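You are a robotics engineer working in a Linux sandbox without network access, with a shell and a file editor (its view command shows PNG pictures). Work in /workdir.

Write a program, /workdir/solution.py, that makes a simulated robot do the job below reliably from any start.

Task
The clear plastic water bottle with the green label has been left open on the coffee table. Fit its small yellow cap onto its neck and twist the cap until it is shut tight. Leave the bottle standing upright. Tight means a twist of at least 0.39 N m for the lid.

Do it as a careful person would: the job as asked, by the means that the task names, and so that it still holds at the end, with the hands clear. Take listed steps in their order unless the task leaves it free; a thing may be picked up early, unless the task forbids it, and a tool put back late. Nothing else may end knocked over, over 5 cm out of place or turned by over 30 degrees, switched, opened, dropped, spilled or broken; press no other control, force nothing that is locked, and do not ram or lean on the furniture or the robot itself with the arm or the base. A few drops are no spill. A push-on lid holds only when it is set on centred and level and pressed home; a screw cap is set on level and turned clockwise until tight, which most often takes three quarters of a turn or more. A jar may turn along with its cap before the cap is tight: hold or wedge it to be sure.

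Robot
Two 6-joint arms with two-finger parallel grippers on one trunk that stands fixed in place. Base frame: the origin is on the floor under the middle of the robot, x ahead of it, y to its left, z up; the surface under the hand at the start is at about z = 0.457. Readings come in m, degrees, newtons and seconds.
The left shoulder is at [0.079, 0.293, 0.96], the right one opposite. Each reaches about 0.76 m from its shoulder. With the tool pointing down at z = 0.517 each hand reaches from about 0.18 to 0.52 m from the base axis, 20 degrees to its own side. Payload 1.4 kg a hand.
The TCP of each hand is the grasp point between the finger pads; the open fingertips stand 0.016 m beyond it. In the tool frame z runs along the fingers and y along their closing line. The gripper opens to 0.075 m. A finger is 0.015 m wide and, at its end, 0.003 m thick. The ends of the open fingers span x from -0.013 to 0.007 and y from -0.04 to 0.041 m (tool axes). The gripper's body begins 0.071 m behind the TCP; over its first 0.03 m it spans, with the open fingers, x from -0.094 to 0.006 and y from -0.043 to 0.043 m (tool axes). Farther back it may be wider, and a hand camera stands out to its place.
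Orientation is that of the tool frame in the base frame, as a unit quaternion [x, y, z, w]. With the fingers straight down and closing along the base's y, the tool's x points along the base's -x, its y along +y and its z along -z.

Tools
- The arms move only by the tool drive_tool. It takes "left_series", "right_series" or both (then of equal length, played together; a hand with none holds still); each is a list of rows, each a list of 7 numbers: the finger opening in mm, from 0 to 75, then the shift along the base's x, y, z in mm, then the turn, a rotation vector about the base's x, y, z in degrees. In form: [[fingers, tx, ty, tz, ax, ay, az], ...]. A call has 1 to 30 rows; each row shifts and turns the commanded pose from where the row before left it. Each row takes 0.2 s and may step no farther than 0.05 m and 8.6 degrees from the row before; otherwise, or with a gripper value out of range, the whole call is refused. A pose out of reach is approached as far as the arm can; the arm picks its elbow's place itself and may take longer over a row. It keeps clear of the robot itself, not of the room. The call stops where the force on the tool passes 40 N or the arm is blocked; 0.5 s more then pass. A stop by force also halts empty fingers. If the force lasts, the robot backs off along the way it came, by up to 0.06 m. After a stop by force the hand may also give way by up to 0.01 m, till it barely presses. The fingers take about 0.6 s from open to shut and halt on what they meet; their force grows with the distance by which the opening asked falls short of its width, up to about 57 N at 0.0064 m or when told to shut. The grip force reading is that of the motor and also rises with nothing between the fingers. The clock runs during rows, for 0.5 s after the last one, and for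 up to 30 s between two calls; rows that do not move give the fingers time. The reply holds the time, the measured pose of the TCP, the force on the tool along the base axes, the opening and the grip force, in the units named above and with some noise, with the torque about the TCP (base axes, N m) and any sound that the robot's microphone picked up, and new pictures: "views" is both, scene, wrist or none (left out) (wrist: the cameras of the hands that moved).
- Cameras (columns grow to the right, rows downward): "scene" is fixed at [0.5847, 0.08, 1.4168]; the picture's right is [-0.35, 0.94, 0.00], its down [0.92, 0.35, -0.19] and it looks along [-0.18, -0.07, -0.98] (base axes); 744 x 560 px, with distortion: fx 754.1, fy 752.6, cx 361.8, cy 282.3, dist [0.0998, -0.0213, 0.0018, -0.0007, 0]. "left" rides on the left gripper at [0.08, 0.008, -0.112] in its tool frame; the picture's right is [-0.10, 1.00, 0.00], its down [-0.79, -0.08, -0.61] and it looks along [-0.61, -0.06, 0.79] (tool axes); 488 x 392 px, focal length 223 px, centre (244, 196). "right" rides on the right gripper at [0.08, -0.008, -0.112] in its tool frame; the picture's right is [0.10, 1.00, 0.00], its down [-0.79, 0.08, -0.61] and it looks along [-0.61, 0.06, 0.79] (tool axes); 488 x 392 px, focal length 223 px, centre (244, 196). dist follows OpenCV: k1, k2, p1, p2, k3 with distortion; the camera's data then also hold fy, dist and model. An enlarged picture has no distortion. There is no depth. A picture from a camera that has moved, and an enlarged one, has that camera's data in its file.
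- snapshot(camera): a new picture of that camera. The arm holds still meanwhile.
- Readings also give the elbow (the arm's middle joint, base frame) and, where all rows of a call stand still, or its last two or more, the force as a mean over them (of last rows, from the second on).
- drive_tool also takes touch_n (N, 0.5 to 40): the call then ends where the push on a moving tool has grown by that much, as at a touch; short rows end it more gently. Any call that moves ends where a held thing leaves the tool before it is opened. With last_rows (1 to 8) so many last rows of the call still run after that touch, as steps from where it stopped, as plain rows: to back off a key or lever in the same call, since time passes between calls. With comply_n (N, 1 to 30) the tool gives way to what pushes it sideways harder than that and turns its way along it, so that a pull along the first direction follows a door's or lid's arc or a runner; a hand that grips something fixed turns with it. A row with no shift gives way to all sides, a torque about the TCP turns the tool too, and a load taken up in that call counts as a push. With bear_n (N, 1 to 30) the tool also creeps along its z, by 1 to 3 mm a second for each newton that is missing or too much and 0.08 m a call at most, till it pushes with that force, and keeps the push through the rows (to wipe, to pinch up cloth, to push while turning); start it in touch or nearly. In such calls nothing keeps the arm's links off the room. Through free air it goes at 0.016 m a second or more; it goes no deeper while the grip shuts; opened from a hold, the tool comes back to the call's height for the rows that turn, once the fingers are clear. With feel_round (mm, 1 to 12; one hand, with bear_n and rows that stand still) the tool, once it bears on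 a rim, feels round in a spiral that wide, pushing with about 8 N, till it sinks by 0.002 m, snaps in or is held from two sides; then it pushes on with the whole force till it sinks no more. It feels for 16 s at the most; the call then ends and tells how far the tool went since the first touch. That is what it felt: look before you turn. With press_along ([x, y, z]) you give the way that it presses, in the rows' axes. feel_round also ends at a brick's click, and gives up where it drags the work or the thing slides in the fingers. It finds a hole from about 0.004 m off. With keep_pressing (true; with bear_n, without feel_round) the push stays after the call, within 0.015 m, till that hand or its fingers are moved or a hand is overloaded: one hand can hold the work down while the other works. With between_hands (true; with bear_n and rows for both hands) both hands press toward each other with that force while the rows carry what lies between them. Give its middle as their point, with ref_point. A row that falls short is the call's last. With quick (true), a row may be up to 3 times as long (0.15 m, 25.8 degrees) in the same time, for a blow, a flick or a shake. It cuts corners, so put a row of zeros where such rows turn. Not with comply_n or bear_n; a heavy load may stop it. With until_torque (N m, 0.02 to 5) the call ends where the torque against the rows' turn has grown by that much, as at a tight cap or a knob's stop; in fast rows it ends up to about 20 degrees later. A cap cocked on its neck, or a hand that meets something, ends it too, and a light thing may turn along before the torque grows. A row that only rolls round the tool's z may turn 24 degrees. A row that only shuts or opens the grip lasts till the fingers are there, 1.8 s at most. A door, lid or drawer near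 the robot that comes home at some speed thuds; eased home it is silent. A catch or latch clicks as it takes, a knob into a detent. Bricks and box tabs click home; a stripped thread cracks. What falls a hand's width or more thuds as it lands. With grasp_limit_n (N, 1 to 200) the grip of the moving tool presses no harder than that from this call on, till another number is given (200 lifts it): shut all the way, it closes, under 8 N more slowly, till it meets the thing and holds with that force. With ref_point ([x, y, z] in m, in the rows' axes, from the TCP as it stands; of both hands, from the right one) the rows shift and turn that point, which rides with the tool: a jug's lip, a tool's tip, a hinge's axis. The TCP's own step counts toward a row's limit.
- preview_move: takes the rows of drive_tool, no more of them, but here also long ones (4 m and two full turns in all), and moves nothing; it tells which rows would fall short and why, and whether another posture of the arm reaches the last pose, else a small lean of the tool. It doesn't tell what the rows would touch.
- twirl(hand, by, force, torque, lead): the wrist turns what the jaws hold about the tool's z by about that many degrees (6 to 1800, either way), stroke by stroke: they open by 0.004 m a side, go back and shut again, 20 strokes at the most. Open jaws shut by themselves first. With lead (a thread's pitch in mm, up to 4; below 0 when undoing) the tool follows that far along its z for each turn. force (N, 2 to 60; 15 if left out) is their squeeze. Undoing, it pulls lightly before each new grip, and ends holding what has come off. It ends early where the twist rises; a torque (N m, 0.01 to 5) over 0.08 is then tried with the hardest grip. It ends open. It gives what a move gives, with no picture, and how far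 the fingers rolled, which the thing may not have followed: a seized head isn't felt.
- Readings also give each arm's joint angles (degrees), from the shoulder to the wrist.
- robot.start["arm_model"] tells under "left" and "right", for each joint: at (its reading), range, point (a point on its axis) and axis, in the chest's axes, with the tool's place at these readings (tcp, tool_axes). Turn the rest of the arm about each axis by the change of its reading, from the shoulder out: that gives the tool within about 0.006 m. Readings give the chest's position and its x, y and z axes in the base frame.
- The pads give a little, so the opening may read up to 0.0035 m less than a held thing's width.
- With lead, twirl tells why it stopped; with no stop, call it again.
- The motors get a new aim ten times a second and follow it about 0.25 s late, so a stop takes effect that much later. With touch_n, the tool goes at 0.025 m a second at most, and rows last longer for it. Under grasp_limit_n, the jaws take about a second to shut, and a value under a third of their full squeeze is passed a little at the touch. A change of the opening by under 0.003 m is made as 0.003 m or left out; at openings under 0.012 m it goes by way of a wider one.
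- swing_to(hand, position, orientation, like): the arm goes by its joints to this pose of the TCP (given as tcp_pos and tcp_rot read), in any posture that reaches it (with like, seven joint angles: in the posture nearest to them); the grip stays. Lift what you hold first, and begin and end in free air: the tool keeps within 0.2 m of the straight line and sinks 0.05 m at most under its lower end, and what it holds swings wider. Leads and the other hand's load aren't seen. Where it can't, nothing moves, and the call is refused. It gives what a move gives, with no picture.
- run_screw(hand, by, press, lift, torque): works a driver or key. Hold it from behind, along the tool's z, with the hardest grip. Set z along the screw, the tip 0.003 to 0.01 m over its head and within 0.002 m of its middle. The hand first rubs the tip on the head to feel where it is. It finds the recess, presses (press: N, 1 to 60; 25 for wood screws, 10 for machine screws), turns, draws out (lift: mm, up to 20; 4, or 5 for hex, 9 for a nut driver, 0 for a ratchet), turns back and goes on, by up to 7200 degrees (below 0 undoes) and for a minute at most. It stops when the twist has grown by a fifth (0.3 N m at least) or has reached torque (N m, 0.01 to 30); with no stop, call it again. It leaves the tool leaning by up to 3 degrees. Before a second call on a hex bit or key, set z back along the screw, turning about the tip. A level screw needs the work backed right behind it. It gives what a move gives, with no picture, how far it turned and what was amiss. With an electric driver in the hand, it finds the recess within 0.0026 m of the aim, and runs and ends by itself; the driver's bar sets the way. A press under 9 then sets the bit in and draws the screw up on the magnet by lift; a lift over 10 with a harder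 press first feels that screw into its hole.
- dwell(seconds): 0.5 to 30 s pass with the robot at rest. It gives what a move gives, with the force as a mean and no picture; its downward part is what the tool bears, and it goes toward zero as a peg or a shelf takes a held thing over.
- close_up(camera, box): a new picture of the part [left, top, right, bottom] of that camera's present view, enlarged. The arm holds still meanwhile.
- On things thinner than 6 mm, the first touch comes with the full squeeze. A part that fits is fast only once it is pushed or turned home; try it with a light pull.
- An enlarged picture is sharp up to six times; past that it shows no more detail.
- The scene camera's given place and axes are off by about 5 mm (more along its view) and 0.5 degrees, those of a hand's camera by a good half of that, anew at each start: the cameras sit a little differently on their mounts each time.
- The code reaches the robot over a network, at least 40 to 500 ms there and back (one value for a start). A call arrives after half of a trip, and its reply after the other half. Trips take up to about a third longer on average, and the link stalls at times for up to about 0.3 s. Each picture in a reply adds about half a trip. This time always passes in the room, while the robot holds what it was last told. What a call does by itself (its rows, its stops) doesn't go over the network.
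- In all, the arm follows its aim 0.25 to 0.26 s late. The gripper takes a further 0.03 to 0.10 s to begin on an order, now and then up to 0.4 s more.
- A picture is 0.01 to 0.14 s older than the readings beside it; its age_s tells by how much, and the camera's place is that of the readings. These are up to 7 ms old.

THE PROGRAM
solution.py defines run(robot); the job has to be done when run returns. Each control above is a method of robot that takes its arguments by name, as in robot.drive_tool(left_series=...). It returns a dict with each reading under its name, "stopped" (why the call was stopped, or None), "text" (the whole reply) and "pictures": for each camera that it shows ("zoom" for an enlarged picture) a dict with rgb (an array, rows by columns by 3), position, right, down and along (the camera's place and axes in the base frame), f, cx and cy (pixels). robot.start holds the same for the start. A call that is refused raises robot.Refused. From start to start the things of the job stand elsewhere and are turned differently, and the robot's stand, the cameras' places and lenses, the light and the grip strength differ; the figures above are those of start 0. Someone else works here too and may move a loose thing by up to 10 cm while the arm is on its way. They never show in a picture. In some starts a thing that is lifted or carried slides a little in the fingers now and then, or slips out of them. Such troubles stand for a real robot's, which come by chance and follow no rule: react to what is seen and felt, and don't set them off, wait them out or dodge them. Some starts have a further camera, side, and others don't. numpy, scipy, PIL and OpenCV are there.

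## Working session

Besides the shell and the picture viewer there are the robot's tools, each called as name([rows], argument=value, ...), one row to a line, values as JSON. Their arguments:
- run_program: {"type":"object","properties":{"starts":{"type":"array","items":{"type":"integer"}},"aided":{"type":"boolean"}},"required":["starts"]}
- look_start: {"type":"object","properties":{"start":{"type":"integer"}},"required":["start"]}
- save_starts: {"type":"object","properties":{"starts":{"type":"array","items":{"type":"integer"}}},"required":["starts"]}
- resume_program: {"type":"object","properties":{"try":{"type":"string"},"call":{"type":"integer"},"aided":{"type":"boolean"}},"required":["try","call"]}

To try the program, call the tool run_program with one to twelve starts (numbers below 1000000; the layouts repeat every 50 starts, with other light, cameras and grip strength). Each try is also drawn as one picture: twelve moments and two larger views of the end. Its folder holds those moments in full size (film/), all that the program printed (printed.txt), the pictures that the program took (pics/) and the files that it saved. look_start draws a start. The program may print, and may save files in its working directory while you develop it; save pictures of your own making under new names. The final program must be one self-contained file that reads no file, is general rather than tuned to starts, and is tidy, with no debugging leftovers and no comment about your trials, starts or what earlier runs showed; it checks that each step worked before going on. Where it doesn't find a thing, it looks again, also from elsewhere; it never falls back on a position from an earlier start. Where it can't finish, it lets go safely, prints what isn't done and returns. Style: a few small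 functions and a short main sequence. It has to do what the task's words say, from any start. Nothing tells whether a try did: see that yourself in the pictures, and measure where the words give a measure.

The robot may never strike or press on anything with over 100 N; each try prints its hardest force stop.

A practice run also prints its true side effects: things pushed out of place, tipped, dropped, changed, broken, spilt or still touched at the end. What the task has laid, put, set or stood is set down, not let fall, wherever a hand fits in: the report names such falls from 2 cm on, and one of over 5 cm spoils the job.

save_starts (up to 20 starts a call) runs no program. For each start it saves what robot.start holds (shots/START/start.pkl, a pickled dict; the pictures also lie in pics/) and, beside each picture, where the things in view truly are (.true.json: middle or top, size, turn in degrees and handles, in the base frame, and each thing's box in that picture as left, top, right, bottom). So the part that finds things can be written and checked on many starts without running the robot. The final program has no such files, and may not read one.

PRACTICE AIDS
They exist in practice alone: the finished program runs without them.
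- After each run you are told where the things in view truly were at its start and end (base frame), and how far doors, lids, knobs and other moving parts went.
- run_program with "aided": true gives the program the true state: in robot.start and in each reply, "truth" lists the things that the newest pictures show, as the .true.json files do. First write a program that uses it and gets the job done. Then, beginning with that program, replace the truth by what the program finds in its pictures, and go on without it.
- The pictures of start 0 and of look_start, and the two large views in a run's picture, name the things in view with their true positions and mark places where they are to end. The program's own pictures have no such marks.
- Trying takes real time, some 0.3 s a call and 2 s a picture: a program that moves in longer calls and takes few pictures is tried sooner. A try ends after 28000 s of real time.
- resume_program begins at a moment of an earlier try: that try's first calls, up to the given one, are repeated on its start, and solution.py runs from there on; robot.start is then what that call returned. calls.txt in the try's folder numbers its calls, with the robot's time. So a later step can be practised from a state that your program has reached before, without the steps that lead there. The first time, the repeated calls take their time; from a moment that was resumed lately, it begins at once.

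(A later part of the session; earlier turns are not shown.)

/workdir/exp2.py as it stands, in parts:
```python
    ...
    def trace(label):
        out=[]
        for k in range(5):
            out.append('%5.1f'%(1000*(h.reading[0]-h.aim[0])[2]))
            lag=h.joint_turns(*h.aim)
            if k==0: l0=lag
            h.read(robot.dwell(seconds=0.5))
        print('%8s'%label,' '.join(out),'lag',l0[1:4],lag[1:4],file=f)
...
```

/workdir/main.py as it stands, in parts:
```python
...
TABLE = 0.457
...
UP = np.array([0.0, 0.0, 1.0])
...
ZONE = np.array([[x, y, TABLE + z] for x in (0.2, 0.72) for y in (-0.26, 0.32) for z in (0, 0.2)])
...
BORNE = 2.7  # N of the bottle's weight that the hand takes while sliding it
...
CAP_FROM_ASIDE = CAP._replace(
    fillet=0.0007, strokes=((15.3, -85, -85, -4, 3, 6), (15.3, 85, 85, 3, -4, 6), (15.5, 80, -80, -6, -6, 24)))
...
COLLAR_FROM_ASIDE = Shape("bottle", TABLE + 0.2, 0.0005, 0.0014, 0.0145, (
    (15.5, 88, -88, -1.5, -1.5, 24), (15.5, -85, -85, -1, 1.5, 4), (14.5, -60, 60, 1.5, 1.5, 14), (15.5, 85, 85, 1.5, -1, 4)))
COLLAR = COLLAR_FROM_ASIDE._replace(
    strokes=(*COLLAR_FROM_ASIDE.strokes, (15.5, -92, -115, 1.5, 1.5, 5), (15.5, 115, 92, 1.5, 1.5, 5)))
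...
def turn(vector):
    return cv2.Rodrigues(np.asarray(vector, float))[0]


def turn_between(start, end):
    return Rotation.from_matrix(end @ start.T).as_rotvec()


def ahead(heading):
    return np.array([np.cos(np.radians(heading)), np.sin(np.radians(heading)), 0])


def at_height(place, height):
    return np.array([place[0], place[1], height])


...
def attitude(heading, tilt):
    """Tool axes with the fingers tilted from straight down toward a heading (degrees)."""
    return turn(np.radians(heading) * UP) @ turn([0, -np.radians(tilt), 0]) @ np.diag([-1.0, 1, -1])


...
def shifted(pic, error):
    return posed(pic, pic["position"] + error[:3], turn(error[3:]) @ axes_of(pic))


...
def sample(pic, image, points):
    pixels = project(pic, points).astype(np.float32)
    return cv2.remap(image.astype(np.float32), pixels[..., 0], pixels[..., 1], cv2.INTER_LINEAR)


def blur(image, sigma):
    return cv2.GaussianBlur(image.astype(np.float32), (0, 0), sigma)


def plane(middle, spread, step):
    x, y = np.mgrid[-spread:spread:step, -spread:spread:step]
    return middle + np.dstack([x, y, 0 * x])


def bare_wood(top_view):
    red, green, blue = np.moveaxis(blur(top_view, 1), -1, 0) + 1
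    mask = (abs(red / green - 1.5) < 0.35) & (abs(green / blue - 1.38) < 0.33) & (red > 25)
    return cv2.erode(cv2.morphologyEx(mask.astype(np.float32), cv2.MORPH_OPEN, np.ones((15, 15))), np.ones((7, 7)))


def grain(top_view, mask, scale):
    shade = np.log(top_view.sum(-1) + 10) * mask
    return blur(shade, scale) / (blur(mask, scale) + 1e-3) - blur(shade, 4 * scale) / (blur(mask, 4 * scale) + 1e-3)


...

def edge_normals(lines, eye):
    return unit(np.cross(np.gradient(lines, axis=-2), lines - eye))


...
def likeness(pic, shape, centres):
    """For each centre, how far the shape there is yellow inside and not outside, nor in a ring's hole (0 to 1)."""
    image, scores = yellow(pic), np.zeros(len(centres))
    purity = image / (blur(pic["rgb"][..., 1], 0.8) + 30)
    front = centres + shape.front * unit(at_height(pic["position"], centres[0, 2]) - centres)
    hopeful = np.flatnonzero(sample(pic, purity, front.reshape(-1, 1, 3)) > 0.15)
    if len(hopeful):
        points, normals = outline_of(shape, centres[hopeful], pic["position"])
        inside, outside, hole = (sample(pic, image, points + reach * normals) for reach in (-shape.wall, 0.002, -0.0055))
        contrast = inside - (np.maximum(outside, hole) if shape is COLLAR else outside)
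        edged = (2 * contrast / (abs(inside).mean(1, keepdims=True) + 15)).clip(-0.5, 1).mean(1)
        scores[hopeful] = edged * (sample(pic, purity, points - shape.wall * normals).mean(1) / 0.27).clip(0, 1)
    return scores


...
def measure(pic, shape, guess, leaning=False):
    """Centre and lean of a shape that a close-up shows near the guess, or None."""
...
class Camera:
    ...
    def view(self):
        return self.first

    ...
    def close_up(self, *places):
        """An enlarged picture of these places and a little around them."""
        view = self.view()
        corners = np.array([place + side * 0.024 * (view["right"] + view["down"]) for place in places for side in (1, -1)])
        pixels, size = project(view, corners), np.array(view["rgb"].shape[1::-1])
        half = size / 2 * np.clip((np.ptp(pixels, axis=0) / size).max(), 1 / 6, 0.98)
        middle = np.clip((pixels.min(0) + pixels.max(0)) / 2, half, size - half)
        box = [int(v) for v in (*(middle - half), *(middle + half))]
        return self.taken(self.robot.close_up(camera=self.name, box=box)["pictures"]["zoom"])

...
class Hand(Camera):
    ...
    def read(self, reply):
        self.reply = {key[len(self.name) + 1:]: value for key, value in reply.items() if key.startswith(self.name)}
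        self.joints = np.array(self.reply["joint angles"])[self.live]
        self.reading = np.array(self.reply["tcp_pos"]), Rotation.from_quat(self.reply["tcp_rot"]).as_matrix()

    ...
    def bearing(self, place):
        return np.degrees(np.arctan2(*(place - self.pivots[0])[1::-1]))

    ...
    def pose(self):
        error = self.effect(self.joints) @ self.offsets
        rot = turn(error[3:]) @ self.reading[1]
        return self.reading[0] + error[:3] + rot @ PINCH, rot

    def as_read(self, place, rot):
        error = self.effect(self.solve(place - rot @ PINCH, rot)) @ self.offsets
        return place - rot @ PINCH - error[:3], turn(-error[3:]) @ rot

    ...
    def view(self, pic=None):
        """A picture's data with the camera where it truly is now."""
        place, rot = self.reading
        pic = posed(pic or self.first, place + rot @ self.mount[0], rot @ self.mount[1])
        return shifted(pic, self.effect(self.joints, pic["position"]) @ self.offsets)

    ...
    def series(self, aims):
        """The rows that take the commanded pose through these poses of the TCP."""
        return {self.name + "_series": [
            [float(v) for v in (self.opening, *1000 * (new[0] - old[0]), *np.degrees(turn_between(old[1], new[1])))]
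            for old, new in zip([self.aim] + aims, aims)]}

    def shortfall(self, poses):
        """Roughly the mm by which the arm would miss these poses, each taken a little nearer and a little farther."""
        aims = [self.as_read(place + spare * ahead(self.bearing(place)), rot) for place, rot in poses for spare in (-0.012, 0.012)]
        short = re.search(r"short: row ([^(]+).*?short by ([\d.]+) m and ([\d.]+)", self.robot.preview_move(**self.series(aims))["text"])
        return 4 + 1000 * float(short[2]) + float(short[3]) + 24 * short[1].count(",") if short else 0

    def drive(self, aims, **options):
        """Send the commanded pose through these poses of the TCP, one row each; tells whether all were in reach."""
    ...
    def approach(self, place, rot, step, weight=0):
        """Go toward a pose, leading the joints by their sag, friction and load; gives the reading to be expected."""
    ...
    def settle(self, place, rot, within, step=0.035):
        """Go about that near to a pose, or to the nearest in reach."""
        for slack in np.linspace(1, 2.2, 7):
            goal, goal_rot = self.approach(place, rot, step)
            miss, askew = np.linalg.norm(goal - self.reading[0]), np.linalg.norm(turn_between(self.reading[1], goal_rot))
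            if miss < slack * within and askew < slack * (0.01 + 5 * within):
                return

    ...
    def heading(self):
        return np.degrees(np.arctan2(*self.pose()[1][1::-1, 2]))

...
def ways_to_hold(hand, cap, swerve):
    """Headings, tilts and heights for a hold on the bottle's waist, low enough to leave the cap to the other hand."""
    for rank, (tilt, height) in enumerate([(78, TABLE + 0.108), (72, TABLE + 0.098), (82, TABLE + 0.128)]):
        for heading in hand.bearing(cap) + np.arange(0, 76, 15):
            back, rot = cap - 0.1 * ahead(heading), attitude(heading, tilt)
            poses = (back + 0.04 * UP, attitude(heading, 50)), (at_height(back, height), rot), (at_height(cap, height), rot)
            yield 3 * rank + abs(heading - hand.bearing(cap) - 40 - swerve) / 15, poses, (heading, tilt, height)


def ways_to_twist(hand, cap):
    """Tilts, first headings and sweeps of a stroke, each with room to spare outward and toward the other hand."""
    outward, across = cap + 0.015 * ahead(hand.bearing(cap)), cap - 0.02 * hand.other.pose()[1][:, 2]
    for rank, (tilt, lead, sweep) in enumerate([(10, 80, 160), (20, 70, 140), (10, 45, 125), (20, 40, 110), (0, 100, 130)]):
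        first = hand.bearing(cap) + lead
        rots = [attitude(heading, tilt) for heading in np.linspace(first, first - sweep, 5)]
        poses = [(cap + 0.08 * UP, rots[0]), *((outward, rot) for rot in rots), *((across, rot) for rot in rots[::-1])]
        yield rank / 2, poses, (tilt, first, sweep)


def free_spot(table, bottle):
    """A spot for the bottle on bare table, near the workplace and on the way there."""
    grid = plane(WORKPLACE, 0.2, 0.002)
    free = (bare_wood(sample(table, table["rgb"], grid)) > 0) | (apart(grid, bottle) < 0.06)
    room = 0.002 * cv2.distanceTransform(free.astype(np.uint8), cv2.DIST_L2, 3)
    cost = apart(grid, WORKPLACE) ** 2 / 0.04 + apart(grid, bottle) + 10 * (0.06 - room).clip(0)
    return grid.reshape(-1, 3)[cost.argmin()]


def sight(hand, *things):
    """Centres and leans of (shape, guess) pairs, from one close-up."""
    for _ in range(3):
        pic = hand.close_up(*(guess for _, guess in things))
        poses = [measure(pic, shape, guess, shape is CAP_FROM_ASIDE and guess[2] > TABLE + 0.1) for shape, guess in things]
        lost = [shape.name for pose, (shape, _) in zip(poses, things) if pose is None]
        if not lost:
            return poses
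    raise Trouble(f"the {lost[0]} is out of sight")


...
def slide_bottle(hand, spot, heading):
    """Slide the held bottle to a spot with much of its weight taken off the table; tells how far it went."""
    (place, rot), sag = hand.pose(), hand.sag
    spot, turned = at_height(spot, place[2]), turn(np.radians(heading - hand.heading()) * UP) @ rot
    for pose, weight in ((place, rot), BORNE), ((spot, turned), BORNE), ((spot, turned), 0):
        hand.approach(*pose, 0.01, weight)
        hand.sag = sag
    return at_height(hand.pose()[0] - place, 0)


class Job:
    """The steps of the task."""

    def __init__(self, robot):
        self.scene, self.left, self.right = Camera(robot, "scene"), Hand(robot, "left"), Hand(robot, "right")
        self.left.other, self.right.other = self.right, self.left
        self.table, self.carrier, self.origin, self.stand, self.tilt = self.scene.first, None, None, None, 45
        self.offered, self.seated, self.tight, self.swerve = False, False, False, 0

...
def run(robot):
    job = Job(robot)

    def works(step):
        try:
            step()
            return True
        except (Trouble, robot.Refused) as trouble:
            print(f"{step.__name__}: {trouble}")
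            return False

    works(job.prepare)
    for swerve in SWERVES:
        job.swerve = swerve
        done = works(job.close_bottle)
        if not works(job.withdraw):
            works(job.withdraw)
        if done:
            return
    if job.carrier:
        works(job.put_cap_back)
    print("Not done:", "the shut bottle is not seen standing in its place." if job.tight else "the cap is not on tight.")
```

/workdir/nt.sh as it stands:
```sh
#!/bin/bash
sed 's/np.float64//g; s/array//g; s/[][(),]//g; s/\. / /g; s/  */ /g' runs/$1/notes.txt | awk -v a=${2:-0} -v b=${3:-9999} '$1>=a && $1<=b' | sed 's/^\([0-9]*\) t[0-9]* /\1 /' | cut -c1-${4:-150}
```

```bash
cd /workdir; cat > gt.py <<'EOF'
import pickle,sys,time,numpy as np,cv2
from main import *
np.set_printoptions(suppress=True,linewidth=200,precision=1)
def mg(scene, pic, coarse, step=0.002):
    grid = plane(at_height(ZONE.mean(0), TABLE), 0.34, step)
    fixed = sample(scene, scene["rgb"], grid)
    wood, error, prior = bare_wood(fixed), np.zeros(6), np.diag([0.02 ** -2] * 3 + [0.1 ** -2] * 3)
    def top(view):
        moving, rays = sample(view, pic["rgb"], grid), grid - view["position"]
        return moving, rays, bare_wood(moving) * (np.linalg.norm(rays, axis=-1) < -3 * rays[..., 2])
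    if coarse:
        moving, rays, mask = top(pic)
        a, b = (np.tanh(g / (g[m > 0].std() + 1e-9)) if m.any() else g for g, m in ((grain(fixed, wood, coarse) * wood, wood), (grain(moving, mask, coarse) * mask, mask)))
        fit = cv2.matchTemplate(np.pad(a, 30).astype(np.float32), b.astype(np.float32), cv2.TM_CCORR)
        error[:2] = step * (np.array(np.unravel_index(fit.argmax(), fit.shape)) - 30)
    e0=error[:2].copy()
    for scale in [8] * 4 + [5] * 4 + [3] * 3 + [2] * 3 + [1.3] * 4:
        moving, rays, mask = top(shifted(pic, error))
        mask = mask * wood
        used = cv2.erode(mask, np.ones((5, 5))) > 0
        if used.sum() < 1500:
            return 'few',e0,error,0,used.sum()
        a, b = (g / g[used].std() for g in (grain(fixed, mask, scale), grain(moving, mask, scale)))
        slope, rays, misfit = np.dstack(np.gradient((a + b) / 2, step))[used], rays[used], (b - a)[used]
        slope = np.c_[slope, -(slope * rays[:, :2]).sum(1) / rays[:, 2]]
        jac = -np.c_[slope, np.cross(rays, slope)]
        weight = 1 / (5 * np.median(abs(misfit)) ** 2 + misfit ** 2) / (5 * scale ** 2)
        spread = np.linalg.inv(jac.T * weight @ jac + prior)
        error -= spread @ (jac.T * weight @ misfit + prior @ error)
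    c=np.corrcoef(a[used], b[used])[0, 1]
    return ('ok' if c>.55 and np.trace(spread[:3,:3])<.003**2 else 'corr' if c<=.55 else 'wide'),e0,error,c,used.sum()
if __name__=='__main__':
    R=pickle.load(open('gs.pkl','rb')); from collections import Counter; C=Counter()
    for d,n,h,sc,pic in R:
        rs=[mg(sc,pic,c) for c in (0,3,5)]
        C[(n>0,)+tuple(r[0] for r in rs)]+=1
        if len({r[0] for r in rs})>1 or (n>0 and rs[0][0]!='ok'): print(d,n,h,*['| %s %s c%.2f n%d'%(r[0],np.round(r[1]*1000).astype(int),r[3],r[4]) for r in rs],[np.round(np.r_[r[2][:3]*1000,np.degrees(r[2][3:])]).astype(int) for r in rs if r[0]=='ok'][:1],flush=True)
    for k,v in sorted(C.items()): print(k,v)
EOF
time python3 gt.py 2>&1 | cut -c1-200
```

```text
037_start69 4 left | corr [0 0] c0.52 n46266 | corr [ 28 -24] c0.52 n46255 | corr [ 28 -24] c0.52 n46255 []
037_start69 9 right | corr [0 0] c0.43 n57039 | corr [-14 -44] c0.42 n56991 | corr [-16 -46] c0.42 n56991 []
037_start175 4 left | corr [0 0] c0.53 n40312 | corr [  0 -22] c0.53 n40309 | corr [  0 -24] c0.53 n40315 []
036_start113 22 right | corr [0 0] c0.51 n10746 | corr [ 8 14] c0.50 n10882 | corr [ 8 22] c0.50 n10933 []
035_start100 15 right | corr [0 0] c0.35 n9968 | corr [-14 -32] c0.34 n10405 | corr [-16 -30] c0.34 n10276 []
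033_start125 11 right | corr [0 0] c0.51 n39815 | corr [14 -4] c0.51 n39756 | corr [16 -4] c0.50 n39738 []
033_start114 4 left | corr [0 0] c0.39 n34691 | corr [-10  18] c0.39 n34685 | corr [-10  18] c0.39 n34685 []
033_start114 9 right | corr [0 0] c0.55 n36672 | ok [  6 -18] c0.55 n36672 | ok [  6 -18] c0.55 n36672 [array([ 4,  8, -6, -1,  0, -2])]
033_start112 4 left | corr [0 0] c0.43 n39111 | corr [ 12 -20] c0.43 n39111 | corr [ 12 -22] c0.43 n39111 []
033_start112 16 left | corr [0 0] c0.52 n38923 | corr [ 4 -2] c0.52 n38918 | corr [ 4 -4] c0.52 n38918 []
031_start106 15 right | corr [0 0] c0.41 n16403 | corr [8 4] c0.41 n16403 | corr [8 6] c0.40 n16418 []
030_start53 4 left | corr [0 0] c0.43 n37991 | corr [-60   2] c0.43 n37974 | corr [-56  -2] c0.43 n37981 []
030_start203 9 right | corr [0 0] c0.45 n42851 | corr [12 20] c0.45 n42867 | corr [12 20] c0.45 n42867 []
030_start153 4 left | corr [0 0] c0.43 n37978 | corr [-42   2] c0.43 n37985 | corr [-44   0] c0.43 n37986 []
030_start153 9 right | corr [0 0] c0.48 n43917 | corr [18 12] c0.48 n43929 | corr [18 12] c0.48 n43929 []
028_start200 4 left | corr [0 0] c0.50 n42994 | corr [-8 -2] c0.50 n43011 | corr [-4  0] c0.50 n42987 []
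027_start78 11 right | corr [0 0] c0.54 n45060 | corr [-22 -14] c0.54 n45060 | corr [-22 -14] c0.54 n45060 []
027_start70 9 right | corr [0 0] c0.51 n56091 | corr [-4 -4] c0.51 n56093 | corr [-6 -4] c0.51 n56076 []
027_start67 4 left | corr [0 0] c0.48 n35567 | ok [ 52 -22] c0.76 n38693 | ok [ 54 -24] c0.76 n38700 [array([ -3, -13,  -8,  -1,  -5,   2])]
027_start56 9 right | corr [0 0] c0.52 n50122 | corr [ 30 -38] c0.52 n49908 | corr [ 28 -38] c0.52 n49909 []
027_start56 15 right | wide [0 0] c0.57 n7638 | wide [ 60 -46] c0.55 n7352 | wide [-4 16] c0.57 n7623 []
027_start50 23 right | corr [0 0] c0.43 n9232 | corr [-16 -12] c0.45 n13110 | corr [60 34] c0.18 n9878 []
025_start6 9 right | corr [0 0] c0.29 n55756 | corr [ 56 -32] c0.28 n55252 | corr [ 56 -34] c0.28 n55233 []
025_start26 15 right | corr [0 0] c0.15 n7805 | ok [60 10] c0.67 n13119 | ok [60  6] c0.67 n13109 [array([ 6, -2,  6,  1, -4,  0])]
(False, 'corr', 'corr', 'corr') 19
(False, 'ok', 'ok', 'ok') 49
(True, 'corr', 'corr', 'corr') 20
(True, 'corr', 'ok', 'ok') 3
(True, 'ok', 'ok', 'ok') 84
(True, 'wide', 'wide', 'wide') 1
real	6m0.755s
user	5m58.584s
sys	0m11.719s
```

```bash
cd /workdir; cat > gu.py <<'EOF'
import pickle,sys,time,numpy as np,cv2
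from main import *
cv2.setNumThreads(1)
def mg(scene, pic, coarse, step=0.002):
    grid = plane(at_height(ZONE.mean(0), TABLE), 0.34, step)
    fixed = sample(scene, scene["rgb"], grid)
    wood, error, prior = bare_wood(fixed), np.zeros(6), np.diag([0.02 ** -2] * 3 + [0.1 ** -2] * 3)
    def top(view):
        moving, rays = sample(view, pic["rgb"], grid), grid - view["position"]
        return moving, rays, bare_wood(moving) * (np.linalg.norm(rays, axis=-1) < -3 * rays[..., 2])
    if coarse:
        moving, rays, mask = top(pic)
        a, b = (np.tanh(g / (g[m > 0].std() + 1e-9)) if m.any() else g for g, m in ((grain(fixed, wood, coarse) * wood, wood), (grain(moving, mask, coarse) * mask, mask)))
        fit = cv2.matchTemplate(np.pad(a, 30).astype(np.float32), b.astype(np.float32), cv2.TM_CCORR)
        error[:2] = step * (np.array(np.unravel_index(fit.argmax(), fit.shape)) - 30)
    for scale in [8] * 4 + [5] * 4 + [3] * 3 + [2] * 3 + [1.3] * 4:
        moving, rays, mask = top(shifted(pic, error))
        mask = mask * wood
        used = cv2.erode(mask, np.ones((5, 5))) > 0
        if used.sum() < 1500:
            return None
        a, b = (g / g[used].std() for g in (grain(fixed, mask, scale), grain(moving, mask, scale)))
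        slope, rays, misfit = np.dstack(np.gradient((a + b) / 2, step))[used], rays[used], (b - a)[used]
        slope = np.c_[slope, -(slope * rays[:, :2]).sum(1) / rays[:, 2]]
        jac = -np.c_[slope, np.cross(rays, slope)]
        weight = 1 / (5 * np.median(abs(misfit)) ** 2 + misfit ** 2) / (5 * scale ** 2)
        spread = np.linalg.inv(jac.T * weight @ jac + prior)
        error -= spread @ (jac.T * weight @ misfit + prior @ error)
    cc=lambda a,b:np.corrcoef(a,b)[0,1]
    A,B=a[used],b[used]
    k=lambda v:np.tanh(v/np.median(abs(v)))
    return dict(e=error,n=used.sum(),c=cc(A,B),s=np.mean(np.sign(A)*np.sign(B)),t=cc(k(A),k(B)),sd=np.sqrt(np.trace(spread[:3,:3])))
R=pickle.load(open('gs.pkl','rb')); part=int(sys.argv[1]); rng=np.random.default_rng(part); out=[]
for i,(d,n,h,sc,pic) in enumerate(R):
    if i%2!=part: continue
    a=rng.uniform(0,6.28); off=np.r_[.13*np.cos(a),.13*np.sin(a),0,0,0,0]
    out.append((i,d,n,h,mg(sc,pic,0),mg(sc,pic,4),mg(sc,shifted(pic,off),0),off))
pickle.dump(out,open(f'gu{part}.pkl','wb'))
EOF
export OMP_NUM_THREADS=1 OPENBLAS_NUM_THREADS=1; (python3 gu.py 0 & python3 gu.py 1; wait) 2>&1 | tail -3
cat > gv.py <<'EOF'
import pickle,numpy as np
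np.set_printoptions(suppress=True,linewidth=200,precision=2)
O=sorted(pickle.load(open('gu0.pkl','rb'))+pickle.load(open('gu1.pkl','rb')),key=lambda o:o[0])
f=lambda r:'n%5d c%.2f s%.2f t%.2f sd%.1f'%(r['n'],r['c'],r['s'],r['t'],r['sd']*1000) if r else 'None'
e=lambda r:np.round(np.r_[r['e'][:3]*1000,np.degrees(r['e'][3:])]).astype(int)
for key in 'cst':
    good=[o[5][key] for o in O if o[5]]; bad=[o[6][key] for o in O if o[6] and o[5] and np.linalg.norm((o[6]['e']+o[7]-o[5]['e'])[:3])>.02]
    print(key,'right',np.percentile(good,[0,2,5,10,25,50]),'wrong',len(bad),np.percentile(bad,[50,75,90,95,98,100]))
print('lowest right')
for o in sorted([o for o in O if o[5]],key=lambda o:o[5]['t'])[:14]: print(o[1:4],f(o[5]),e(o[5]))
print('differing')
for o in O:
    if o[4] and o[5] and np.linalg.norm((o[4]['e']-o[5]['e'])[:3])>.003: print(o[1:4],f(o[4]),e(o[4]),'|',f(o[5]),e(o[5]))
print('highest wrong')
for o in sorted([o for o in O if o[6] and o[5] and np.linalg.norm((o[6]['e']+o[7]-o[5]['e'])[:3])>.02],key=lambda o:-o[6]['t'])[:10]: print(o[1:4],f(o[6]),e(o[6]),np.round(o[7][:2]*1000),f(o[5]))
EOF
python3 gv.py
```

```text
c right [0.12 0.29 0.37 0.44 0.56 0.7 ] wrong 173 [0.08 0.14 0.24 0.28 0.33 0.42]
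s right [0.15 0.34 0.39 0.47 0.53 0.61] wrong 173 [0.07 0.11 0.18 0.21 0.25 0.37]
t right [0.2  0.43 0.49 0.57 0.64 0.74] wrong 173 [0.08 0.14 0.23 0.28 0.32 0.43]
lowest right
('031_start106', 0, 'right') n20401 c0.12 s0.15 t0.20 sd6.7 [ 10 -10   7   0   1  -1]
('035_start100', 15, 'right') n10405 c0.34 s0.25 t0.29 sd3.4 [-11 -13  14  -2   3  -3]
('033_start114', 0, 'left') n39150 c0.26 s0.34 t0.41 sd2.5 [ 2  9  2 -1  1  2]
('027_start50', 23, 'right') n10901 c0.42 s0.33 t0.42 sd4.2 [  1 -11   9  -4   1  -1]
('031_start106', 15, 'right') n16403 c0.41 s0.35 t0.43 sd2.2 [-22   5  14   0   1  -5]
('033_start114', 4, 'left') n34685 c0.39 s0.36 t0.44 sd2.1 [ 3 -1 11  1  2  1]
('030_start53', 0, 'left') n35473 c0.38 s0.35 t0.45 sd2.3 [ 5 14 12  1  5  0]
('036_start113', 22, 'right') n10909 c0.50 s0.34 t0.45 sd4.2 [ -4 -36  52   4   8   6]
('030_start53', 4, 'left') n37979 c0.43 s0.36 t0.45 sd1.7 [ 0 -8  4  1  6  0]
('033_start117', 0, 'right') n43565 c0.51 s0.40 t0.50 sd2.1 [-13   6  -2  -1  -1   1]
('033_start112', 4, 'left') n39111 c0.43 s0.40 t0.50 sd2.0 [12  8 10 -2  1  0]
('033_start112', 0, 'right') n42175 c0.31 s0.45 t0.52 sd1.7 [12 10  6  0  0 -1]
('027_start70', 0, 'right') n47655 c0.29 s0.48 t0.54 sd1.8 [-7  7 -4  0  0  0]
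('027_start56', 15, 'right') n 7352 c0.55 s0.42 t0.54 sd3.7 [ 24 -16 -13   4   0  -3]
differing
('035_start100', 15, 'right') n 9968 c0.35 s0.24 t0.28 sd3.5 [-7 -7  8 -2  3 -2] | n10405 c0.34 s0.25 t0.29 sd3.4 [-11 -13  14  -2   3  -3]
('033_start125', 11, 'right') n39815 c0.51 s0.63 t0.75 sd1.1 [ -3  -3 -12   0  -2   0] | n39738 c0.50 s0.63 t0.75 sd1.2 [ -4  -2 -15   0  -2   0]
('031_start106', 0, 'right') n20107 c0.08 s0.11 t0.14 sd6.7 [ -2 -19  14   1   1   1] | n20401 c0.12 s0.15 t0.20 sd6.7 [ 10 -10   7   0   1  -1]
('028_start200', 0, 'right') n41229 c0.53 s0.51 t0.61 sd1.9 [  2 -14  -9   1   1   0] | n41466 c0.54 s0.53 t0.62 sd1.8 [  6 -10  -1   1   2   0]
('027_start76', 15, 'right') n13700 c0.65 s0.54 t0.66 sd1.7 [-4  1  7  0 -3  1] | n12766 c0.67 s0.55 t0.68 sd1.8 [-7 10  4 -1 -4 -1]
('027_start67', 4, 'left') n35567 c0.48 s0.36 t0.46 sd2.3 [ 69 -47  -9   2   3   0] | n38693 c0.76 s0.63 t0.75 sd1.1 [ -3 -13  -8  -1  -5   2]
('027_start56', 15, 'right') n 7638 c0.57 s0.44 t0.56 sd3.4 [ 15  -8 -14   3  -1  -4] | n 7352 c0.55 s0.42 t0.54 sd3.7 [ 24 -16 -13   4   0  -3]
('027_start50', 23, 'right') n 9232 c0.43 s0.34 t0.44 sd4.6 [ 10 -10   0  -3   0  -2] | n10901 c0.42 s0.33 t0.42 sd4.2 [  1 -11   9  -4   1  -1]
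('025_start6', 9, 'right') n55756 c0.29 s0.55 t0.63 sd1.5 [ 0  5  3 -1 -2 -4] | n55253 c0.28 s0.51 t0.59 sd1.5 [ 0  5 -5 -1 -2 -5]
('025_start26', 15, 'right') n 7805 c0.15 s0.10 t0.11 sd4.7 [ 17  23 -13  -4  -2   3] | n13116 c0.67 s0.61 t0.71 sd1.6 [ 6 -2  6  1 -4  0]
highest wrong
('030_start153', 32, 'right') n 3842 c0.42 s0.37 t0.43 sd6.6 [31 25 15 -6 -1 -5] [ 93. -91.] n 8466 c0.80 s0.67 t0.79 sd1.3
('032_start156', 15, 'right') n 6924 c0.40 s0.28 t0.38 sd4.5 [  1   4 -15  -3  -1 -17] [120.  50.] n13674 c0.81 s0.68 t0.81 sd1.2
('033_start105', 15, 'right') n 4081 c0.37 s0.25 t0.35 sd7.7 [ 14   1 -33   4  -3   5] [100. -83.] n13087 c0.79 s0.71 t0.82 sd1.0
('030_start203', 20, 'right') n 2717 c0.33 s0.25 t0.33 sd9.9 [-11 -16 -17   1  -8   1] [  55. -118.] n 8667 c0.76 s0.63 t0.76 sd1.5
('028_start3', 32, 'right') n 4104 c0.30 s0.27 t0.32 sd5.9 [-9 -4 -3 -1  0 -1] [ 47. 121.] n 7204 c0.82 s0.68 t0.81 sd1.4
('027_start56', 15, 'right') n 6115 c0.32 s0.21 t0.30 sd7.2 [ 35  10 -11   0   0  -1] [102. -80.] n 7352 c0.55 s0.42 t0.54 sd3.7
('035_start120', 15, 'right') n 3800 c0.29 s0.22 t0.29 sd8.5 [ -8 -15 -23  -2  -8  -1] [  52. -119.] n12941 c0.79 s0.65 t0.78 sd1.0
('033_start129', 15, 'right') n12359 c0.28 s0.22 t0.29 sd3.8 [ 17 -15   1  -3  -6   0] [-107.   74.] n14664 c0.79 s0.67 t0.81 sd1.1
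('033_start105', 0, 'right') n35348 c0.21 s0.21 t0.28 sd3.3 [-20 -22  -6   3   3   5] [113. -65.] n37749 c0.56 s0.65 t0.78 sd1.6
('030_start53', 31, 'right') n 4060 c0.29 s0.19 t0.28 sd8.1 [-4 -3 -4 -1 -2  1] [  69. -110.] n 9396 c0.74 s0.66 t0.77 sd1.5
```

```bash
cd /workdir; cp main.py main_v9.py; cat edlib.py; cat > e.py <<'EOF'
s=open('main.py').read()
def rep(a,b):
    global s
    assert s.count(a)==1,(s.count(a),a); s=s.replace(a,b)
def between(a,b,new):
    global s
    i=s.index(a); j=s.index(b,i); s=s[:i]+new+s[j:]
between('def bare_wood(','def edge_normals(','''def bare_wood(pic, grid):
    """Brightness of a picture on a grid of the table's plane, and where that is bare wood not seen too flatly."""
    colours, rays = sample(pic, pic["rgb"], grid), grid - pic["position"]
    red, green, blue = np.moveaxis(blur(colours, 1), -1, 0) + 1
    mask = (abs(red / green - 1.5) < 0.35) & (abs(green / blue - 1.38) < 0.33) & (red > 25)
    mask = cv2.erode(cv2.morphologyEx(mask.astype(np.float32), cv2.MORPH_OPEN, np.ones((15, 15))), np.ones((7, 7)))
    return np.log(colours.sum(-1) + 10), mask * (np.linalg.norm(rays, axis=-1) < -3 * rays[..., 2])


def grain(shade, mask, scale):
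    fine, coarse = (blur(shade * mask, sigma) / (blur(mask, sigma) + 1e-3) for sigma in (scale, 4 * scale))
    return fine - coarse


def best_shift(fixed, moving, reach=30):
    """The shift in grid steps that lays the grain of one view of the wood best over that of another."""
    a, b = (np.sign(grain(shade, mask, 4)) * mask for shade, mask in (fixed, moving))
    fit = cv2.matchTemplate(np.pad(a, reach), b, cv2.TM_CCORR)
    return np.array(np.unravel_index(fit.argmax(), fit.shape)) - reach


def match_grain(scene, pic, step=0.002):
    """Error of a hand camera's pose and its covariance, by laying its view of the wood over the scene's."""
    grid, prior = plane(at_height(ZONE.mean(0), TABLE), 0.34, step), np.diag(np.repeat([0.02, 0.1], 3) ** -2)
    fixed, wood = bare_wood(scene, grid)
    error = np.r_[step * best_shift((fixed, wood), bare_wood(pic, grid)), np.zeros(4)]
    for scale in [8] * 4 + [5] * 4 + [3] * 3 + [2] * 3 + [1.3] * 4:
        moving, mask = bare_wood(shifted(pic, error), grid)
        used = cv2.erode(wood * mask, np.ones((5, 5))) > 0
        if used.sum() < 1500:
            return None
        a, b = (g / g[used].std() for g in (grain(shade, wood * mask, scale) for shade in (fixed, moving)))
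        slope, misfit = np.dstack(np.gradient((a + b) / 2, step))[used], (b - a)[used]
        rays = grid[used] - pic["position"] - error[:3]
        slope = np.c_[slope, -(slope * rays[:, :2]).sum(1) / rays[:, 2]]
        jac = -np.c_[slope, np.cross(rays, slope)]
        weight = 1 / (5 * np.median(abs(misfit)) ** 2 + misfit ** 2) / (5 * scale ** 2)
        spread = np.linalg.inv(jac.T * weight @ jac + prior)
        error -= spread @ (jac.T * weight @ misfit + prior @ error)
    sure = np.sign(a * b)[used].mean() > 0.33 and np.trace(spread[:3, :3]) < 0.003 ** 2
    return (error, spread) if sure else None


''')
rep('(bare_wood(sample(table, table["rgb"], grid)) > 0)','(bare_wood(table, grid)[1] > 0)')
between('    (place, rot), sag = hand.pose(), hand.sag\n','class Job:','''    (start, rot), sag = hand.pose(), hand.sag

    def bear(place, axes, weight):
        hand.approach(at_height(place, start[2]), axes, 0.01, weight)
        hand.sag = sag

    bear(start, rot, BORNE)
    bear(spot, turn(np.radians(heading - hand.heading()) * UP) @ rot, BORNE)
    bear(*hand.pose(), 0)
    return at_height(hand.pose()[0] - start, 0)


''')
# long lines
rep('''    (15.5, 88, -88, -1.5, -1.5, 24), (15.5, -85, -85, -1, 1.5, 4), (14.5, -60, 60, 1.5, 1.5, 14), (15.5, 85, 85, 1.5, -1, 4)))''',
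'''    (15.5, 88, -88, -1.5, -1.5, 24), (15.5, -85, -85, -1, 1.5, 4),
    (14.5, -60, 60, 1.5, 1.5, 14), (15.5, 85, 85, 1.5, -1, 4)))''')
rep('''        inside, outside, hole = (sample(pic, image, points + reach * normals) for reach in (-shape.wall, 0.002, -0.0055))''',
'''        inside, outside, hole = (sample(pic, image, points + out * normals) for out in (-shape.wall, 0.002, -0.0055))''')
rep('''        corners = np.array([place + side * 0.024 * (view["right"] + view["down"]) for place in places for side in (1, -1)])
''','''        margin = 0.024 * (view["right"] + view["down"])
        corners = np.array([place + side * margin for place in places for side in (1, -1)])
''')
rep('''        aims = [self.as_read(place + spare * ahead(self.bearing(place)), rot) for place, rot in poses for spare in (-0.012, 0.012)]
        short = re.search(r"short: row ([^(]+).*?short by ([\\d.]+) m and ([\\d.]+)", self.robot.preview_move(**self.series(aims))["text"])
''','''        aims = [self.as_read(place + spare * ahead(self.bearing(place)), rot)
                for place, rot in poses for spare in (-0.012, 0.012)]
        preview = self.robot.preview_move(**self.series(aims))["text"]
        short = re.search(r"short: row ([^(]+).*?short by ([\\d.]+) m and ([\\d.]+)", preview)
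''')
rep('''            miss, askew = np.linalg.norm(goal - self.reading[0]), np.linalg.norm(turn_between(self.reading[1], goal_rot))
''','''            miss, askew = np.linalg.norm([goal - self.reading[0], turn_between(self.reading[1], goal_rot)], axis=1)
''')
rep('''            poses = (back + 0.04 * UP, attitude(heading, 50)), (at_height(back, height), rot), (at_height(cap, height), rot)
''','''            poses = [(back + 0.04 * UP, attitude(heading, 50)), *((at_height(at, height), rot) for at in (back, cap))]
''')
rep('''    for rank, (tilt, lead, sweep) in enumerate([(10, 80, 160), (20, 70, 140), (10, 45, 125), (20, 40, 110), (0, 100, 130)]):
''','''    strokes = (10, 80, 160), (20, 70, 140), (10, 45, 125), (20, 40, 110), (0, 100, 130)
    for rank, (tilt, lead, sweep) in enumerate(strokes):
''')
rep('''        poses = [measure(pic, shape, guess, shape is CAP_FROM_ASIDE and guess[2] > TABLE + 0.1) for shape, guess in things]
''','''        poses = [measure(pic, shape, at, shape is CAP_FROM_ASIDE and at[2] > TABLE + 0.1) for shape, at in things]
''')
rep('''"the shut bottle is not seen standing in its place." if''','''"the shut bottle is not seen back in its place." if''')
open('main.py','w').write(s)
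EOF
python3 e.py; awk 'length>120 {print FILENAME": "FNR": "length}' main.py; cat > gw.py <<'EOF'
import pickle,numpy as np,time
from main import *
np.set_printoptions(suppress=True,linewidth=200,precision=1)
R=pickle.load(open('gs.pkl','rb')); O={o[0]:o for o in pickle.load(open('gu0.pkl','rb'))+pickle.load(open('gu1.pkl','rb'))}
t=time.time(); ok=0
for i,(d,n,h,sc,pic) in enumerate(R):
    r=match_grain(sc,pic); ref=O[i][5]
    if r is None: print(d,n,h,'None')
    else:
        ok+=1
        if np.linalg.norm((r[0]-ref['e'])[:3])>.003: print(d,n,h,'differs',np.r_[r[0][:3]*1000,np.degrees(r[0][3:])],np.r_[ref['e'][:3]*1000,np.degrees(ref['e'][3:])])
print(ok,len(R),(time.time()-t)/len(R))
EOF
python3 gw.py
```

```text
class Ed:
    def __init__(s,f='main.py'): s.f=f; s.s=open(f).read()
    def rep(s,a,b):
        assert s.s.count(a)==1,(s.s.count(a),a)
        s.s=s.s.replace(a,b)
    def between(s,a,b,new):
        i=s.s.index(a); j=s.s.index(b,i); s.s=s.s[:i]+new+s.s[j:]
    def save(s): open(s.f,'w').write(s.s)
037_start69 0 right None
036_start113 22 right None
035_start100 15 right None
031_start106 0 left None
031_start106 0 right None
031_start106 15 right differs [-21.6   7.7  10.1   0.2   0.1  -5.1] [-21.6   4.7  13.7  -0.    0.5  -4.8]
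027_start76 15 right differs [-3.8  1.3  7.7 -0.  -3.1  0.8] [-7.4  9.7  3.6 -0.7 -4.3 -1.4]
027_start56 15 right None
027_start50 23 right None
169 176 0.6963038485158574
```

```bash
cd /workdir; cat main.py dev.py > solution.py; cat flags.txt; ls stop.txt 2>/dev/null
```

```text
left
```

run_program(starts=[69,175], aided=true)

```text
start 69: the program ran to its end; ended at 290 s after 267 calls; force stops 0; side effects: none; picture: runs/038_start69/film.png
truly, at the start (base frame, m): water bottle middle [0.364, -0.035, 0.563], turned -125.0 degrees; cologne pump middle [0.345, 0.263, 0.621], slid to -0.0 (shut 0.0, open 0.014); lid middle [0.481, -0.085, 0.463], turned -135.0 degrees; lemon cologne bottle middle [0.354, 0.255, 0.526], turned -135.0 degrees
truly, at the end (base frame, m): water bottle middle [0.364, -0.035, 0.563], turned -125.0 degrees; cologne pump middle [0.345, 0.263, 0.621], slid to -0.0 (shut 0.0, open 0.014); lemon cologne bottle middle [0.354, 0.255, 0.526], turned -135.0 degrees; turkish delight middle [0.462, 0.406, 0.478], turned -135.0 degrees; turkish delight middle [0.484, 0.385, 0.478], turned -119.0 degrees; turkish delight middle [0.505, 0.363, 0.478], turned -103.0 degrees; turkish delight middle [0.485, 0.429, 0.478], turned -127.0 degrees; turkish delight middle [0.506, 0.407, 0.478], turned -111.0 degrees; meze plate middle [0.495, 0.396, 0.47], turned -135.0 degrees; turkish delight middle [0.528, 0.386, 0.478], turned -96.0 degrees; backgammon checker middle [0.338, 0.519, 0.469], turned -135.0 degrees; backgammon checker middle [0.363, 0.544, 0.469], turned -135.0 degrees; backgammon checker middle [0.118, 0.299, 0.469], turned -135.0 degrees
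truly, parts that move: cologne pump slides from 0 (shut) to 14 (open) mm: -0 at the start, -0 to -0 on the way, -0 at the end; television remote channel four key slides from 0 (shut) to 3 (open) mm: -0 at the start, -0 to -0 on the way, -0 at the end; television remote channel three key slides from 0 (shut) to 3 (open) mm: -0 at the start, -0 to -0 on the way, -0 at the end; air conditioner remote power key slides from 0 (shut) to 3 (open) mm: -0 at the start, -0 to -0 on the way, -0 at the end; television remote channel two key slides from 0 (shut) to 3 (open) mm: -0 at the start, -0 to -0 on the way, -0 at the end; television remote channel one key slides from 0 (shut) to 3 (open) mm: -0 at the start, -0 to -0 on the way, -0 at the end; television remote last channel key slides from 0 (shut) to 3 (open) mm: -0 at the start, -0 to -0 on the way, -0 at the end; television remote softer key slides from 0 (shut) to 3 (open) mm: -0 at the start, -0 to -0 on the way, -0 at the end
close_bottle: the bottle is no longer where it was
close_bottle: no hand reaches the cap
close_bottle: no hand reaches the cap
close_bottle: no hand reaches the cap
close_bottle: no hand reaches the cap
close_bottle: no hand reaches the cap
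close_bottle: no hand reaches the cap
close_bottle: no hand reaches the cap
Not done: the cap is not on tight.

start 175: the program ran to its end; ended at 242 s after 153 calls; force stops 0; side effects: none; picture: runs/038_start175/film.png
truly, at the start (base frame, m): water bottle middle [0.269, 0.069, 0.563], turned -127.0 degrees; cologne pump middle [0.381, 0.369, 0.621], slid to -0.0 (shut 0.0, open 0.014); lemon cologne bottle middle [0.389, 0.361, 0.526], turned -135.0 degrees; television remote channel three key middle [0.588, 0.238, 0.477], slid to -0.0 (shut 0.0, open 0.003); television remote channel one key middle [0.605, 0.255, 0.477], slid to -0.0 (shut 0.0, open 0.003); television remote channel four key middle [0.605, 0.221, 0.477], slid to -0.0 (shut 0.0, open 0.003); television remote channel two key middle [0.622, 0.238, 0.477], slid to -0.0 (shut 0.0, open 0.003); television remote softer key middle [0.626, 0.276, 0.477], slid to -0.0 (shut 0.0, open 0.003)
truly, at the end (base frame, m): water bottle middle [0.287, 0.068, 0.563], turned -128.0 degrees; cologne pump middle [0.381, 0.369, 0.621], slid to -0.0 (shut 0.0, open 0.014); lid middle [0.287, 0.068, 0.667], turned -73.0 degrees; lemon cologne bottle middle [0.389, 0.361, 0.526], turned -135.0 degrees; backgammon checker middle [0.153, 0.405, 0.469], turned -135.0 degrees; turkish delight middle [0.519, 0.491, 0.478], turned -119.0 degrees; turkish delight middle [0.498, 0.512, 0.478], turned -135.0 degrees
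truly, parts that move: cologne pump slides from 0 (shut) to 14 (open) mm: -0 at the start, -0 to -0 on the way, -0 at the end; television remote channel three key slides from 0 (shut) to 3 (open) mm: -0 at the start, -0 to -0 on the way, -0 at the end; television remote channel one key slides from 0 (shut) to 3 (open) mm: -0 at the start, -0 to -0 on the way, -0 at the end; television remote channel four key slides from 0 (shut) to 3 (open) mm: -0 at the start, -0 to -0 on the way, -0 at the end; television remote channel two key slides from 0 (shut) to 3 (open) mm: -0 at the start, -0 to -0 on the way, -0 at the end; television remote softer key slides from 0 (shut) to 3 (open) mm: -0 at the start, -0 to -0 on the way, -0 at the end; air conditioner remote power key slides from 0 (shut) to 3 (open) mm: -0 at the start, -0 to -0 on the way, -0 at the end; air conditioner remote warmer key slides from 0 (shut) to 3 (open) mm: -0 at the start, -0 to -0 on the way, -0 at the end
```

```bash
cd /workdir; ./nt.sh 038_start69 0 90 170
```

```text
0 PREPARE | lid 481 -85 463 y-135 t0 bot 364 -35 563 y-125 t0
0 fingers 4.5 0.5 -5.4 q0.71
0 grain -10.3 -3.6 -0.1 -3.4 -0.5 2.2 sd 1.1 1.1 0.5
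1 fingers 5.5 -1.6 -2.4 q0.79
1 grain None
4 fingers 1.4 0.2 0.7 q0.70
4 grain -3.5 1.3 -1.5 -0 -0.7 -0.2 sd 0.6 0.6 0.4
4 SURVEY | lid 481 -85 463 y-135 t0 bot 364 -35 563 y-125 t0
6 measure bottle ok 357.5 -34.4 651 d 1.5 -0.9 -6 lean -0 -0 q0.67 l0.91 | lid 481 -85 463 y-135 t0 bot 364 -35 563 y-125 t0
7 measure cap ok 479.4 -88.9 432.9 d 9.4 -4.4 -30.6 lean 0 -0 q0.83 l1.00 | lid 481 -85 463 y-135 t0 bot 364 -35 563 y-125 t0
9 fingers 0.5 -0 -1 q0.81
9 grain -3.2 -4.4 2.5 -3.8 1.6 -1.6 sd 0.5 0.6 0.4
10 measure bottle ok 357.6 -32.8 651.8 d 1.6 0.7 -5.2 lean 0 -0 q0.82 l0.89 | lid 481 -85 463 y-135 t0 bot 364 -35 563 y-125 t0
11 measure cap ok 479.2 -83.9 451.2 d 4.7 0.6 -12.3 lean 0 -0 q0.78 l0.99 | lid 481 -85 463 y-135 t0 bot 364 -35 563 y-125 t0
11 PICK_CAP | lid 481 -85 463 y-135 t0 bot 364 -35 563 y-125 t0
11 choose right inf None
17 choose left 31.8 -73.2 48 
20 grain -8.8 4.5 -1.5 0.2 0.2 0.2 sd 0.8 0.4 0.6
21 measure cap ok 473.1 -90.9 461.1 d 3.2 -4 -2.4 lean -0 0 q0.89 l1.00 | lid 481 -85 463 y-135 t0 bot 364 -35 563 y-125 t0
22 settle left 471.7 -91.2 486.9 miss 1 0 0 sag -0.1 0.8 -1.4 0.8 0 -0.2
23 measure cap ok 473.1 -92.8 461.2 d 0.1 -1.9 0.1 lean -0 -0 q0.85 l1.00 | lid 481 -85 463 y-135 t0 bot 364 -35 563 y-125 t0
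24 settle left 469.2 -89.7 466.1 miss 4 -3 -2 sag -0 0.6 -0.4 -0.2 0.1 -0.2
25 grip 0 20 left 467 -87.3 461.9 lag 3 -0.9 4.3 F -0.5 0.5 3.0 w 0.0308 16.1
26 nudge -4.3 14.4 30 left 453 -68.7 478.3 lag -6.6 3.3 -9.1 F 2.3 -4.2 -5.4 w 0.0308 15.8
26 SET_CAP_ON | lid 461 -71 478 y-135 t2 bot 364 -35 563 y-125 t0
27 nudge 0 0 268.7 left 458.5 -72.2 748.4 lag -1.9 0.4 -7.5 F -0.3 1.5 -0.2 w 0.0308 16.1
28 choose left 0.0 -48.754
30 grain None
31 measure bottle ok 357.4 -38 654.1 d 1.9 -3.2 -2.9 lean -0 -0 q0.89 l0.92 | lid 365 -36 741 y-112 t4 bot 364 -35 563 y-125 t0
34 rel 17.8 -1.4 35.1 L -0.4 -4.7 T -2.1 -0.8 36.0 t8/0 N 0.4 0.5 1.2 lag 1.0 ld -4.2 0.0 5.7 q 77 85
35 nudge -7.8 9.9 -5 left 346 -26.1 689.5 lag 0.5 -3 3.2 F 0.1 -1.4 1.7 w 0.0308 16.0
36 rel 11.1 -1.5 31.9 L -0.3 -5.0 T -8.5 -0.5 33.0 t9/0 N 0.7 0.7 0.9 lag 2.7 ld -8.7 -0.1 14.8 q 74 85
38 rel -2.8 -1.7 26.3 L -0.7 -4.9 T -19.1 -0.5 27.0 t8/0 N 0.3 0.8 0.5 lag 2.0 ld -11.3 0.1 19.9 q 70 81
40 rel -4.9 -1.3 23.3 L -0.7 -4.9 T -20.5 -0.5 24.0 t8/0 N 0.0 1.1 0.4 lag 1.8 ld -11.7 -0.3 20.8 q 72 81
42 rel -8.7 -1.4 23.4 L -1.2 -5.4 T -20.5 -0.5 24.0 t8/0 N 0.0 0.5 0.2 lag 1.3 ld -11.8 -0.4 21.0 q 75 81
44 rel -3.4 -0.9 24.9 L -1.2 -6.3 T -15.6 0.5 25.0 t9/0 N -0.3 0.2 0.1 lag 2.4 ld -10.9 -0.5 19.2 q 73 81
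46 rel 0.1 -0.4 17.7 L -0.7 -5.2 T -15.6 0.5 19.0 t8/0 N -0.8 0.1 0.2 lag 2.2 ld -10.4 -0.7 18.2 q 74 82
46 happ 17.7
48 rel 0.9 -0.1 16.9 L -0.6 -5.2 T -14.9 -0.2 17.0 t9/0 N 0.5 0.5 0.4 lag 3.4 ld -11.0 -0.7 19.4 q 72 81
48 happ 17.0
50 rel 1.8 -0.0 16.9 L -0.8 -5.8 T -12.1 1.4 17.0 t9/1 N 2.2 0.3 0.8 lag 5.4 ld -11.3 -0.6 20.1 q 74 81
50 happ 17.1
52 rel 2.7 0.2 16.9 L -0.8 -6.3 T -10.7 1.5 18.0 t10/1 N 3.5 0.9 1.0 lag 7.4 ld -11.4 -0.8 20.1 q 73 77
52 happ 17.2
54 rel 8.3 0.5 16.5 L -0.1 -6.2 T -9.3 1.6 18.0 t10/2 N 6.6 0.7 1.3 lag 9.3 ld -11.5 -0.7 20.2 q 73 73
54 happ 17.4
54 hook False 0 0 0.
55 nudge 0 0 30 left 346.6 -21.5 689.1 lag -1.3 0.2 -5.4 F -0.1 -1.5 -3.7 w 0.0308 16.6
58 rel -0.8 0.8 37.3 L -0.5 -4.5 T -18.5 1.7 38.0 t8/0 N 0.4 -1.0 -0.6 lag -0.8 ld -12.7 -0.6 22.6 q 75 82
60 rel -4.5 0.7 31.7 L -0.6 -4.7 T -21.3 1.5 33.0 t8/0 N 0.2 -0.7 0.2 lag -1.1 ld -12.8 -0.6 22.9 q 74 84
62 rel -8.3 0.5 27.3 L -1.1 -5.0 T -21.3 1.5 28.0 t8/0 N -0.2 0.1 -0.1 lag -1.0 ld -12.5 -0.5 22.3 q 71 84
64 rel -6.4 0.5 25.3 L -1.3 -5.5 T -18.5 1.7 26.0 t8/0 N 0.1 -0.8 0.2 lag 0.1 ld -11.7 -0.6 20.7 q 73 82
66 rel -5.0 0.6 25.0 L -1.2 -5.7 T -17.1 1.8 25.0 t8/0 N -0.6 -0.1 0.3 lag 1.3 ld -11.1 -0.6 19.4 q 70 84
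68 rel -2.9 0.5 17.1 L -0.9 -4.8 T -17.1 1.8 18.0 t8/0 N -0.7 -0.5 0.3 lag -0.1 ld -10.7 -0.8 18.5 q 74 83
68 happ 16.7
70 rel 1.7 0.6 17.0 L -0.7 -5.0 T -14.3 1.9 18.0 t8/0 N -0.6 -0.5 0.1 lag 1.6 ld -10.9 -0.8 19.0 q 72 83
70 happ 17.2
72 rel 0.7 0.3 17.7 L -1.1 -5.8 T -12.1 1.4 18.0 t9/0 N -1.0 -0.6 0.3 lag 3.9 ld -11.2 -0.8 20.1 q 73 78
72 happ 17.8
74 rel 6.6 0.3 16.9 L -0.7 -5.9 T -10.0 0.8 18.0 t9/1 N 2.1 -0.5 1.0 lag 5.9 ld -10.6 -0.7 18.8 q 70 78
74 happ 17.7
74 hook False 0.3 0.3 0 
75 nudge 0 0 30 left 345.1 -24.1 695.3 lag 0.2 -1.4 -3 F 2.3 -0.7 -5.8 w 0.0308 15.8
78 rel 0.7 -0.9 38.4 L -0.5 -4.8 T -16.3 -0.4 39.0 t8/0 N 0.4 -0.4 -0.5 lag 0.5 ld -11.4 -0.7 20.3 q 71 85
80 rel 3.0 -0.7 33.3 L -0.1 -4.6 T -17.0 0.3 34.0 t8/0 N -0.1 -0.0 0.0 lag 0.9 ld -12.0 -0.6 21.4 q 73 84
82 rel 2.8 -0.9 29.7 L -0.3 -4.9 T -17.7 -0.4 31.0 t9/0 N 0.0 0.4 0.1 lag 2.0 ld -12.9 -0.4 23.0 q 73 83
84 rel -0.5 -0.8 23.6 L -0.0 -4.5 T -21.3 0.1 25.0 t9/0 N -0.3 1.2 0.5 lag 1.5 ld -13.4 -0.3 24.2 q 74 82
86 rel -7.2 -1.1 17.6 L -0.6 -4.5 T -22.7 0.0 19.0 t8/0 N -0.9 1.0 0.7 lag 1.4 ld -13.8 -0.3 24.4 q 73 83
86 happ 16.7
88 rel -7.1 -1.1 16.8 L -0.8 -4.9 T -22.7 0.0 18.0 t8/0 N -0.7 1.5 0.6 lag 2.2 ld -12.6 -0.4 22.5 q 72 84
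88 happ 15.9
88 hook True -0.8 -0.7 0 
89 TEXT 'heard: thud'
89 grip 55 left 339.6 -15.4 674.9 lag -1.3 -0.5 3.1 F -0.8 0.1 2.6 w 0.0548 0.0
90 nudge 0 0 30 left 339.3 -15.9 699 lag -1.7 -0.9 -2.7 F 0.6 -1.5 -4.4 w 0.0548 0.0
90 CHECK_SEAT | lid 184 122 463 y-12 t180 bot 364 -35 563 y-125 t0
```

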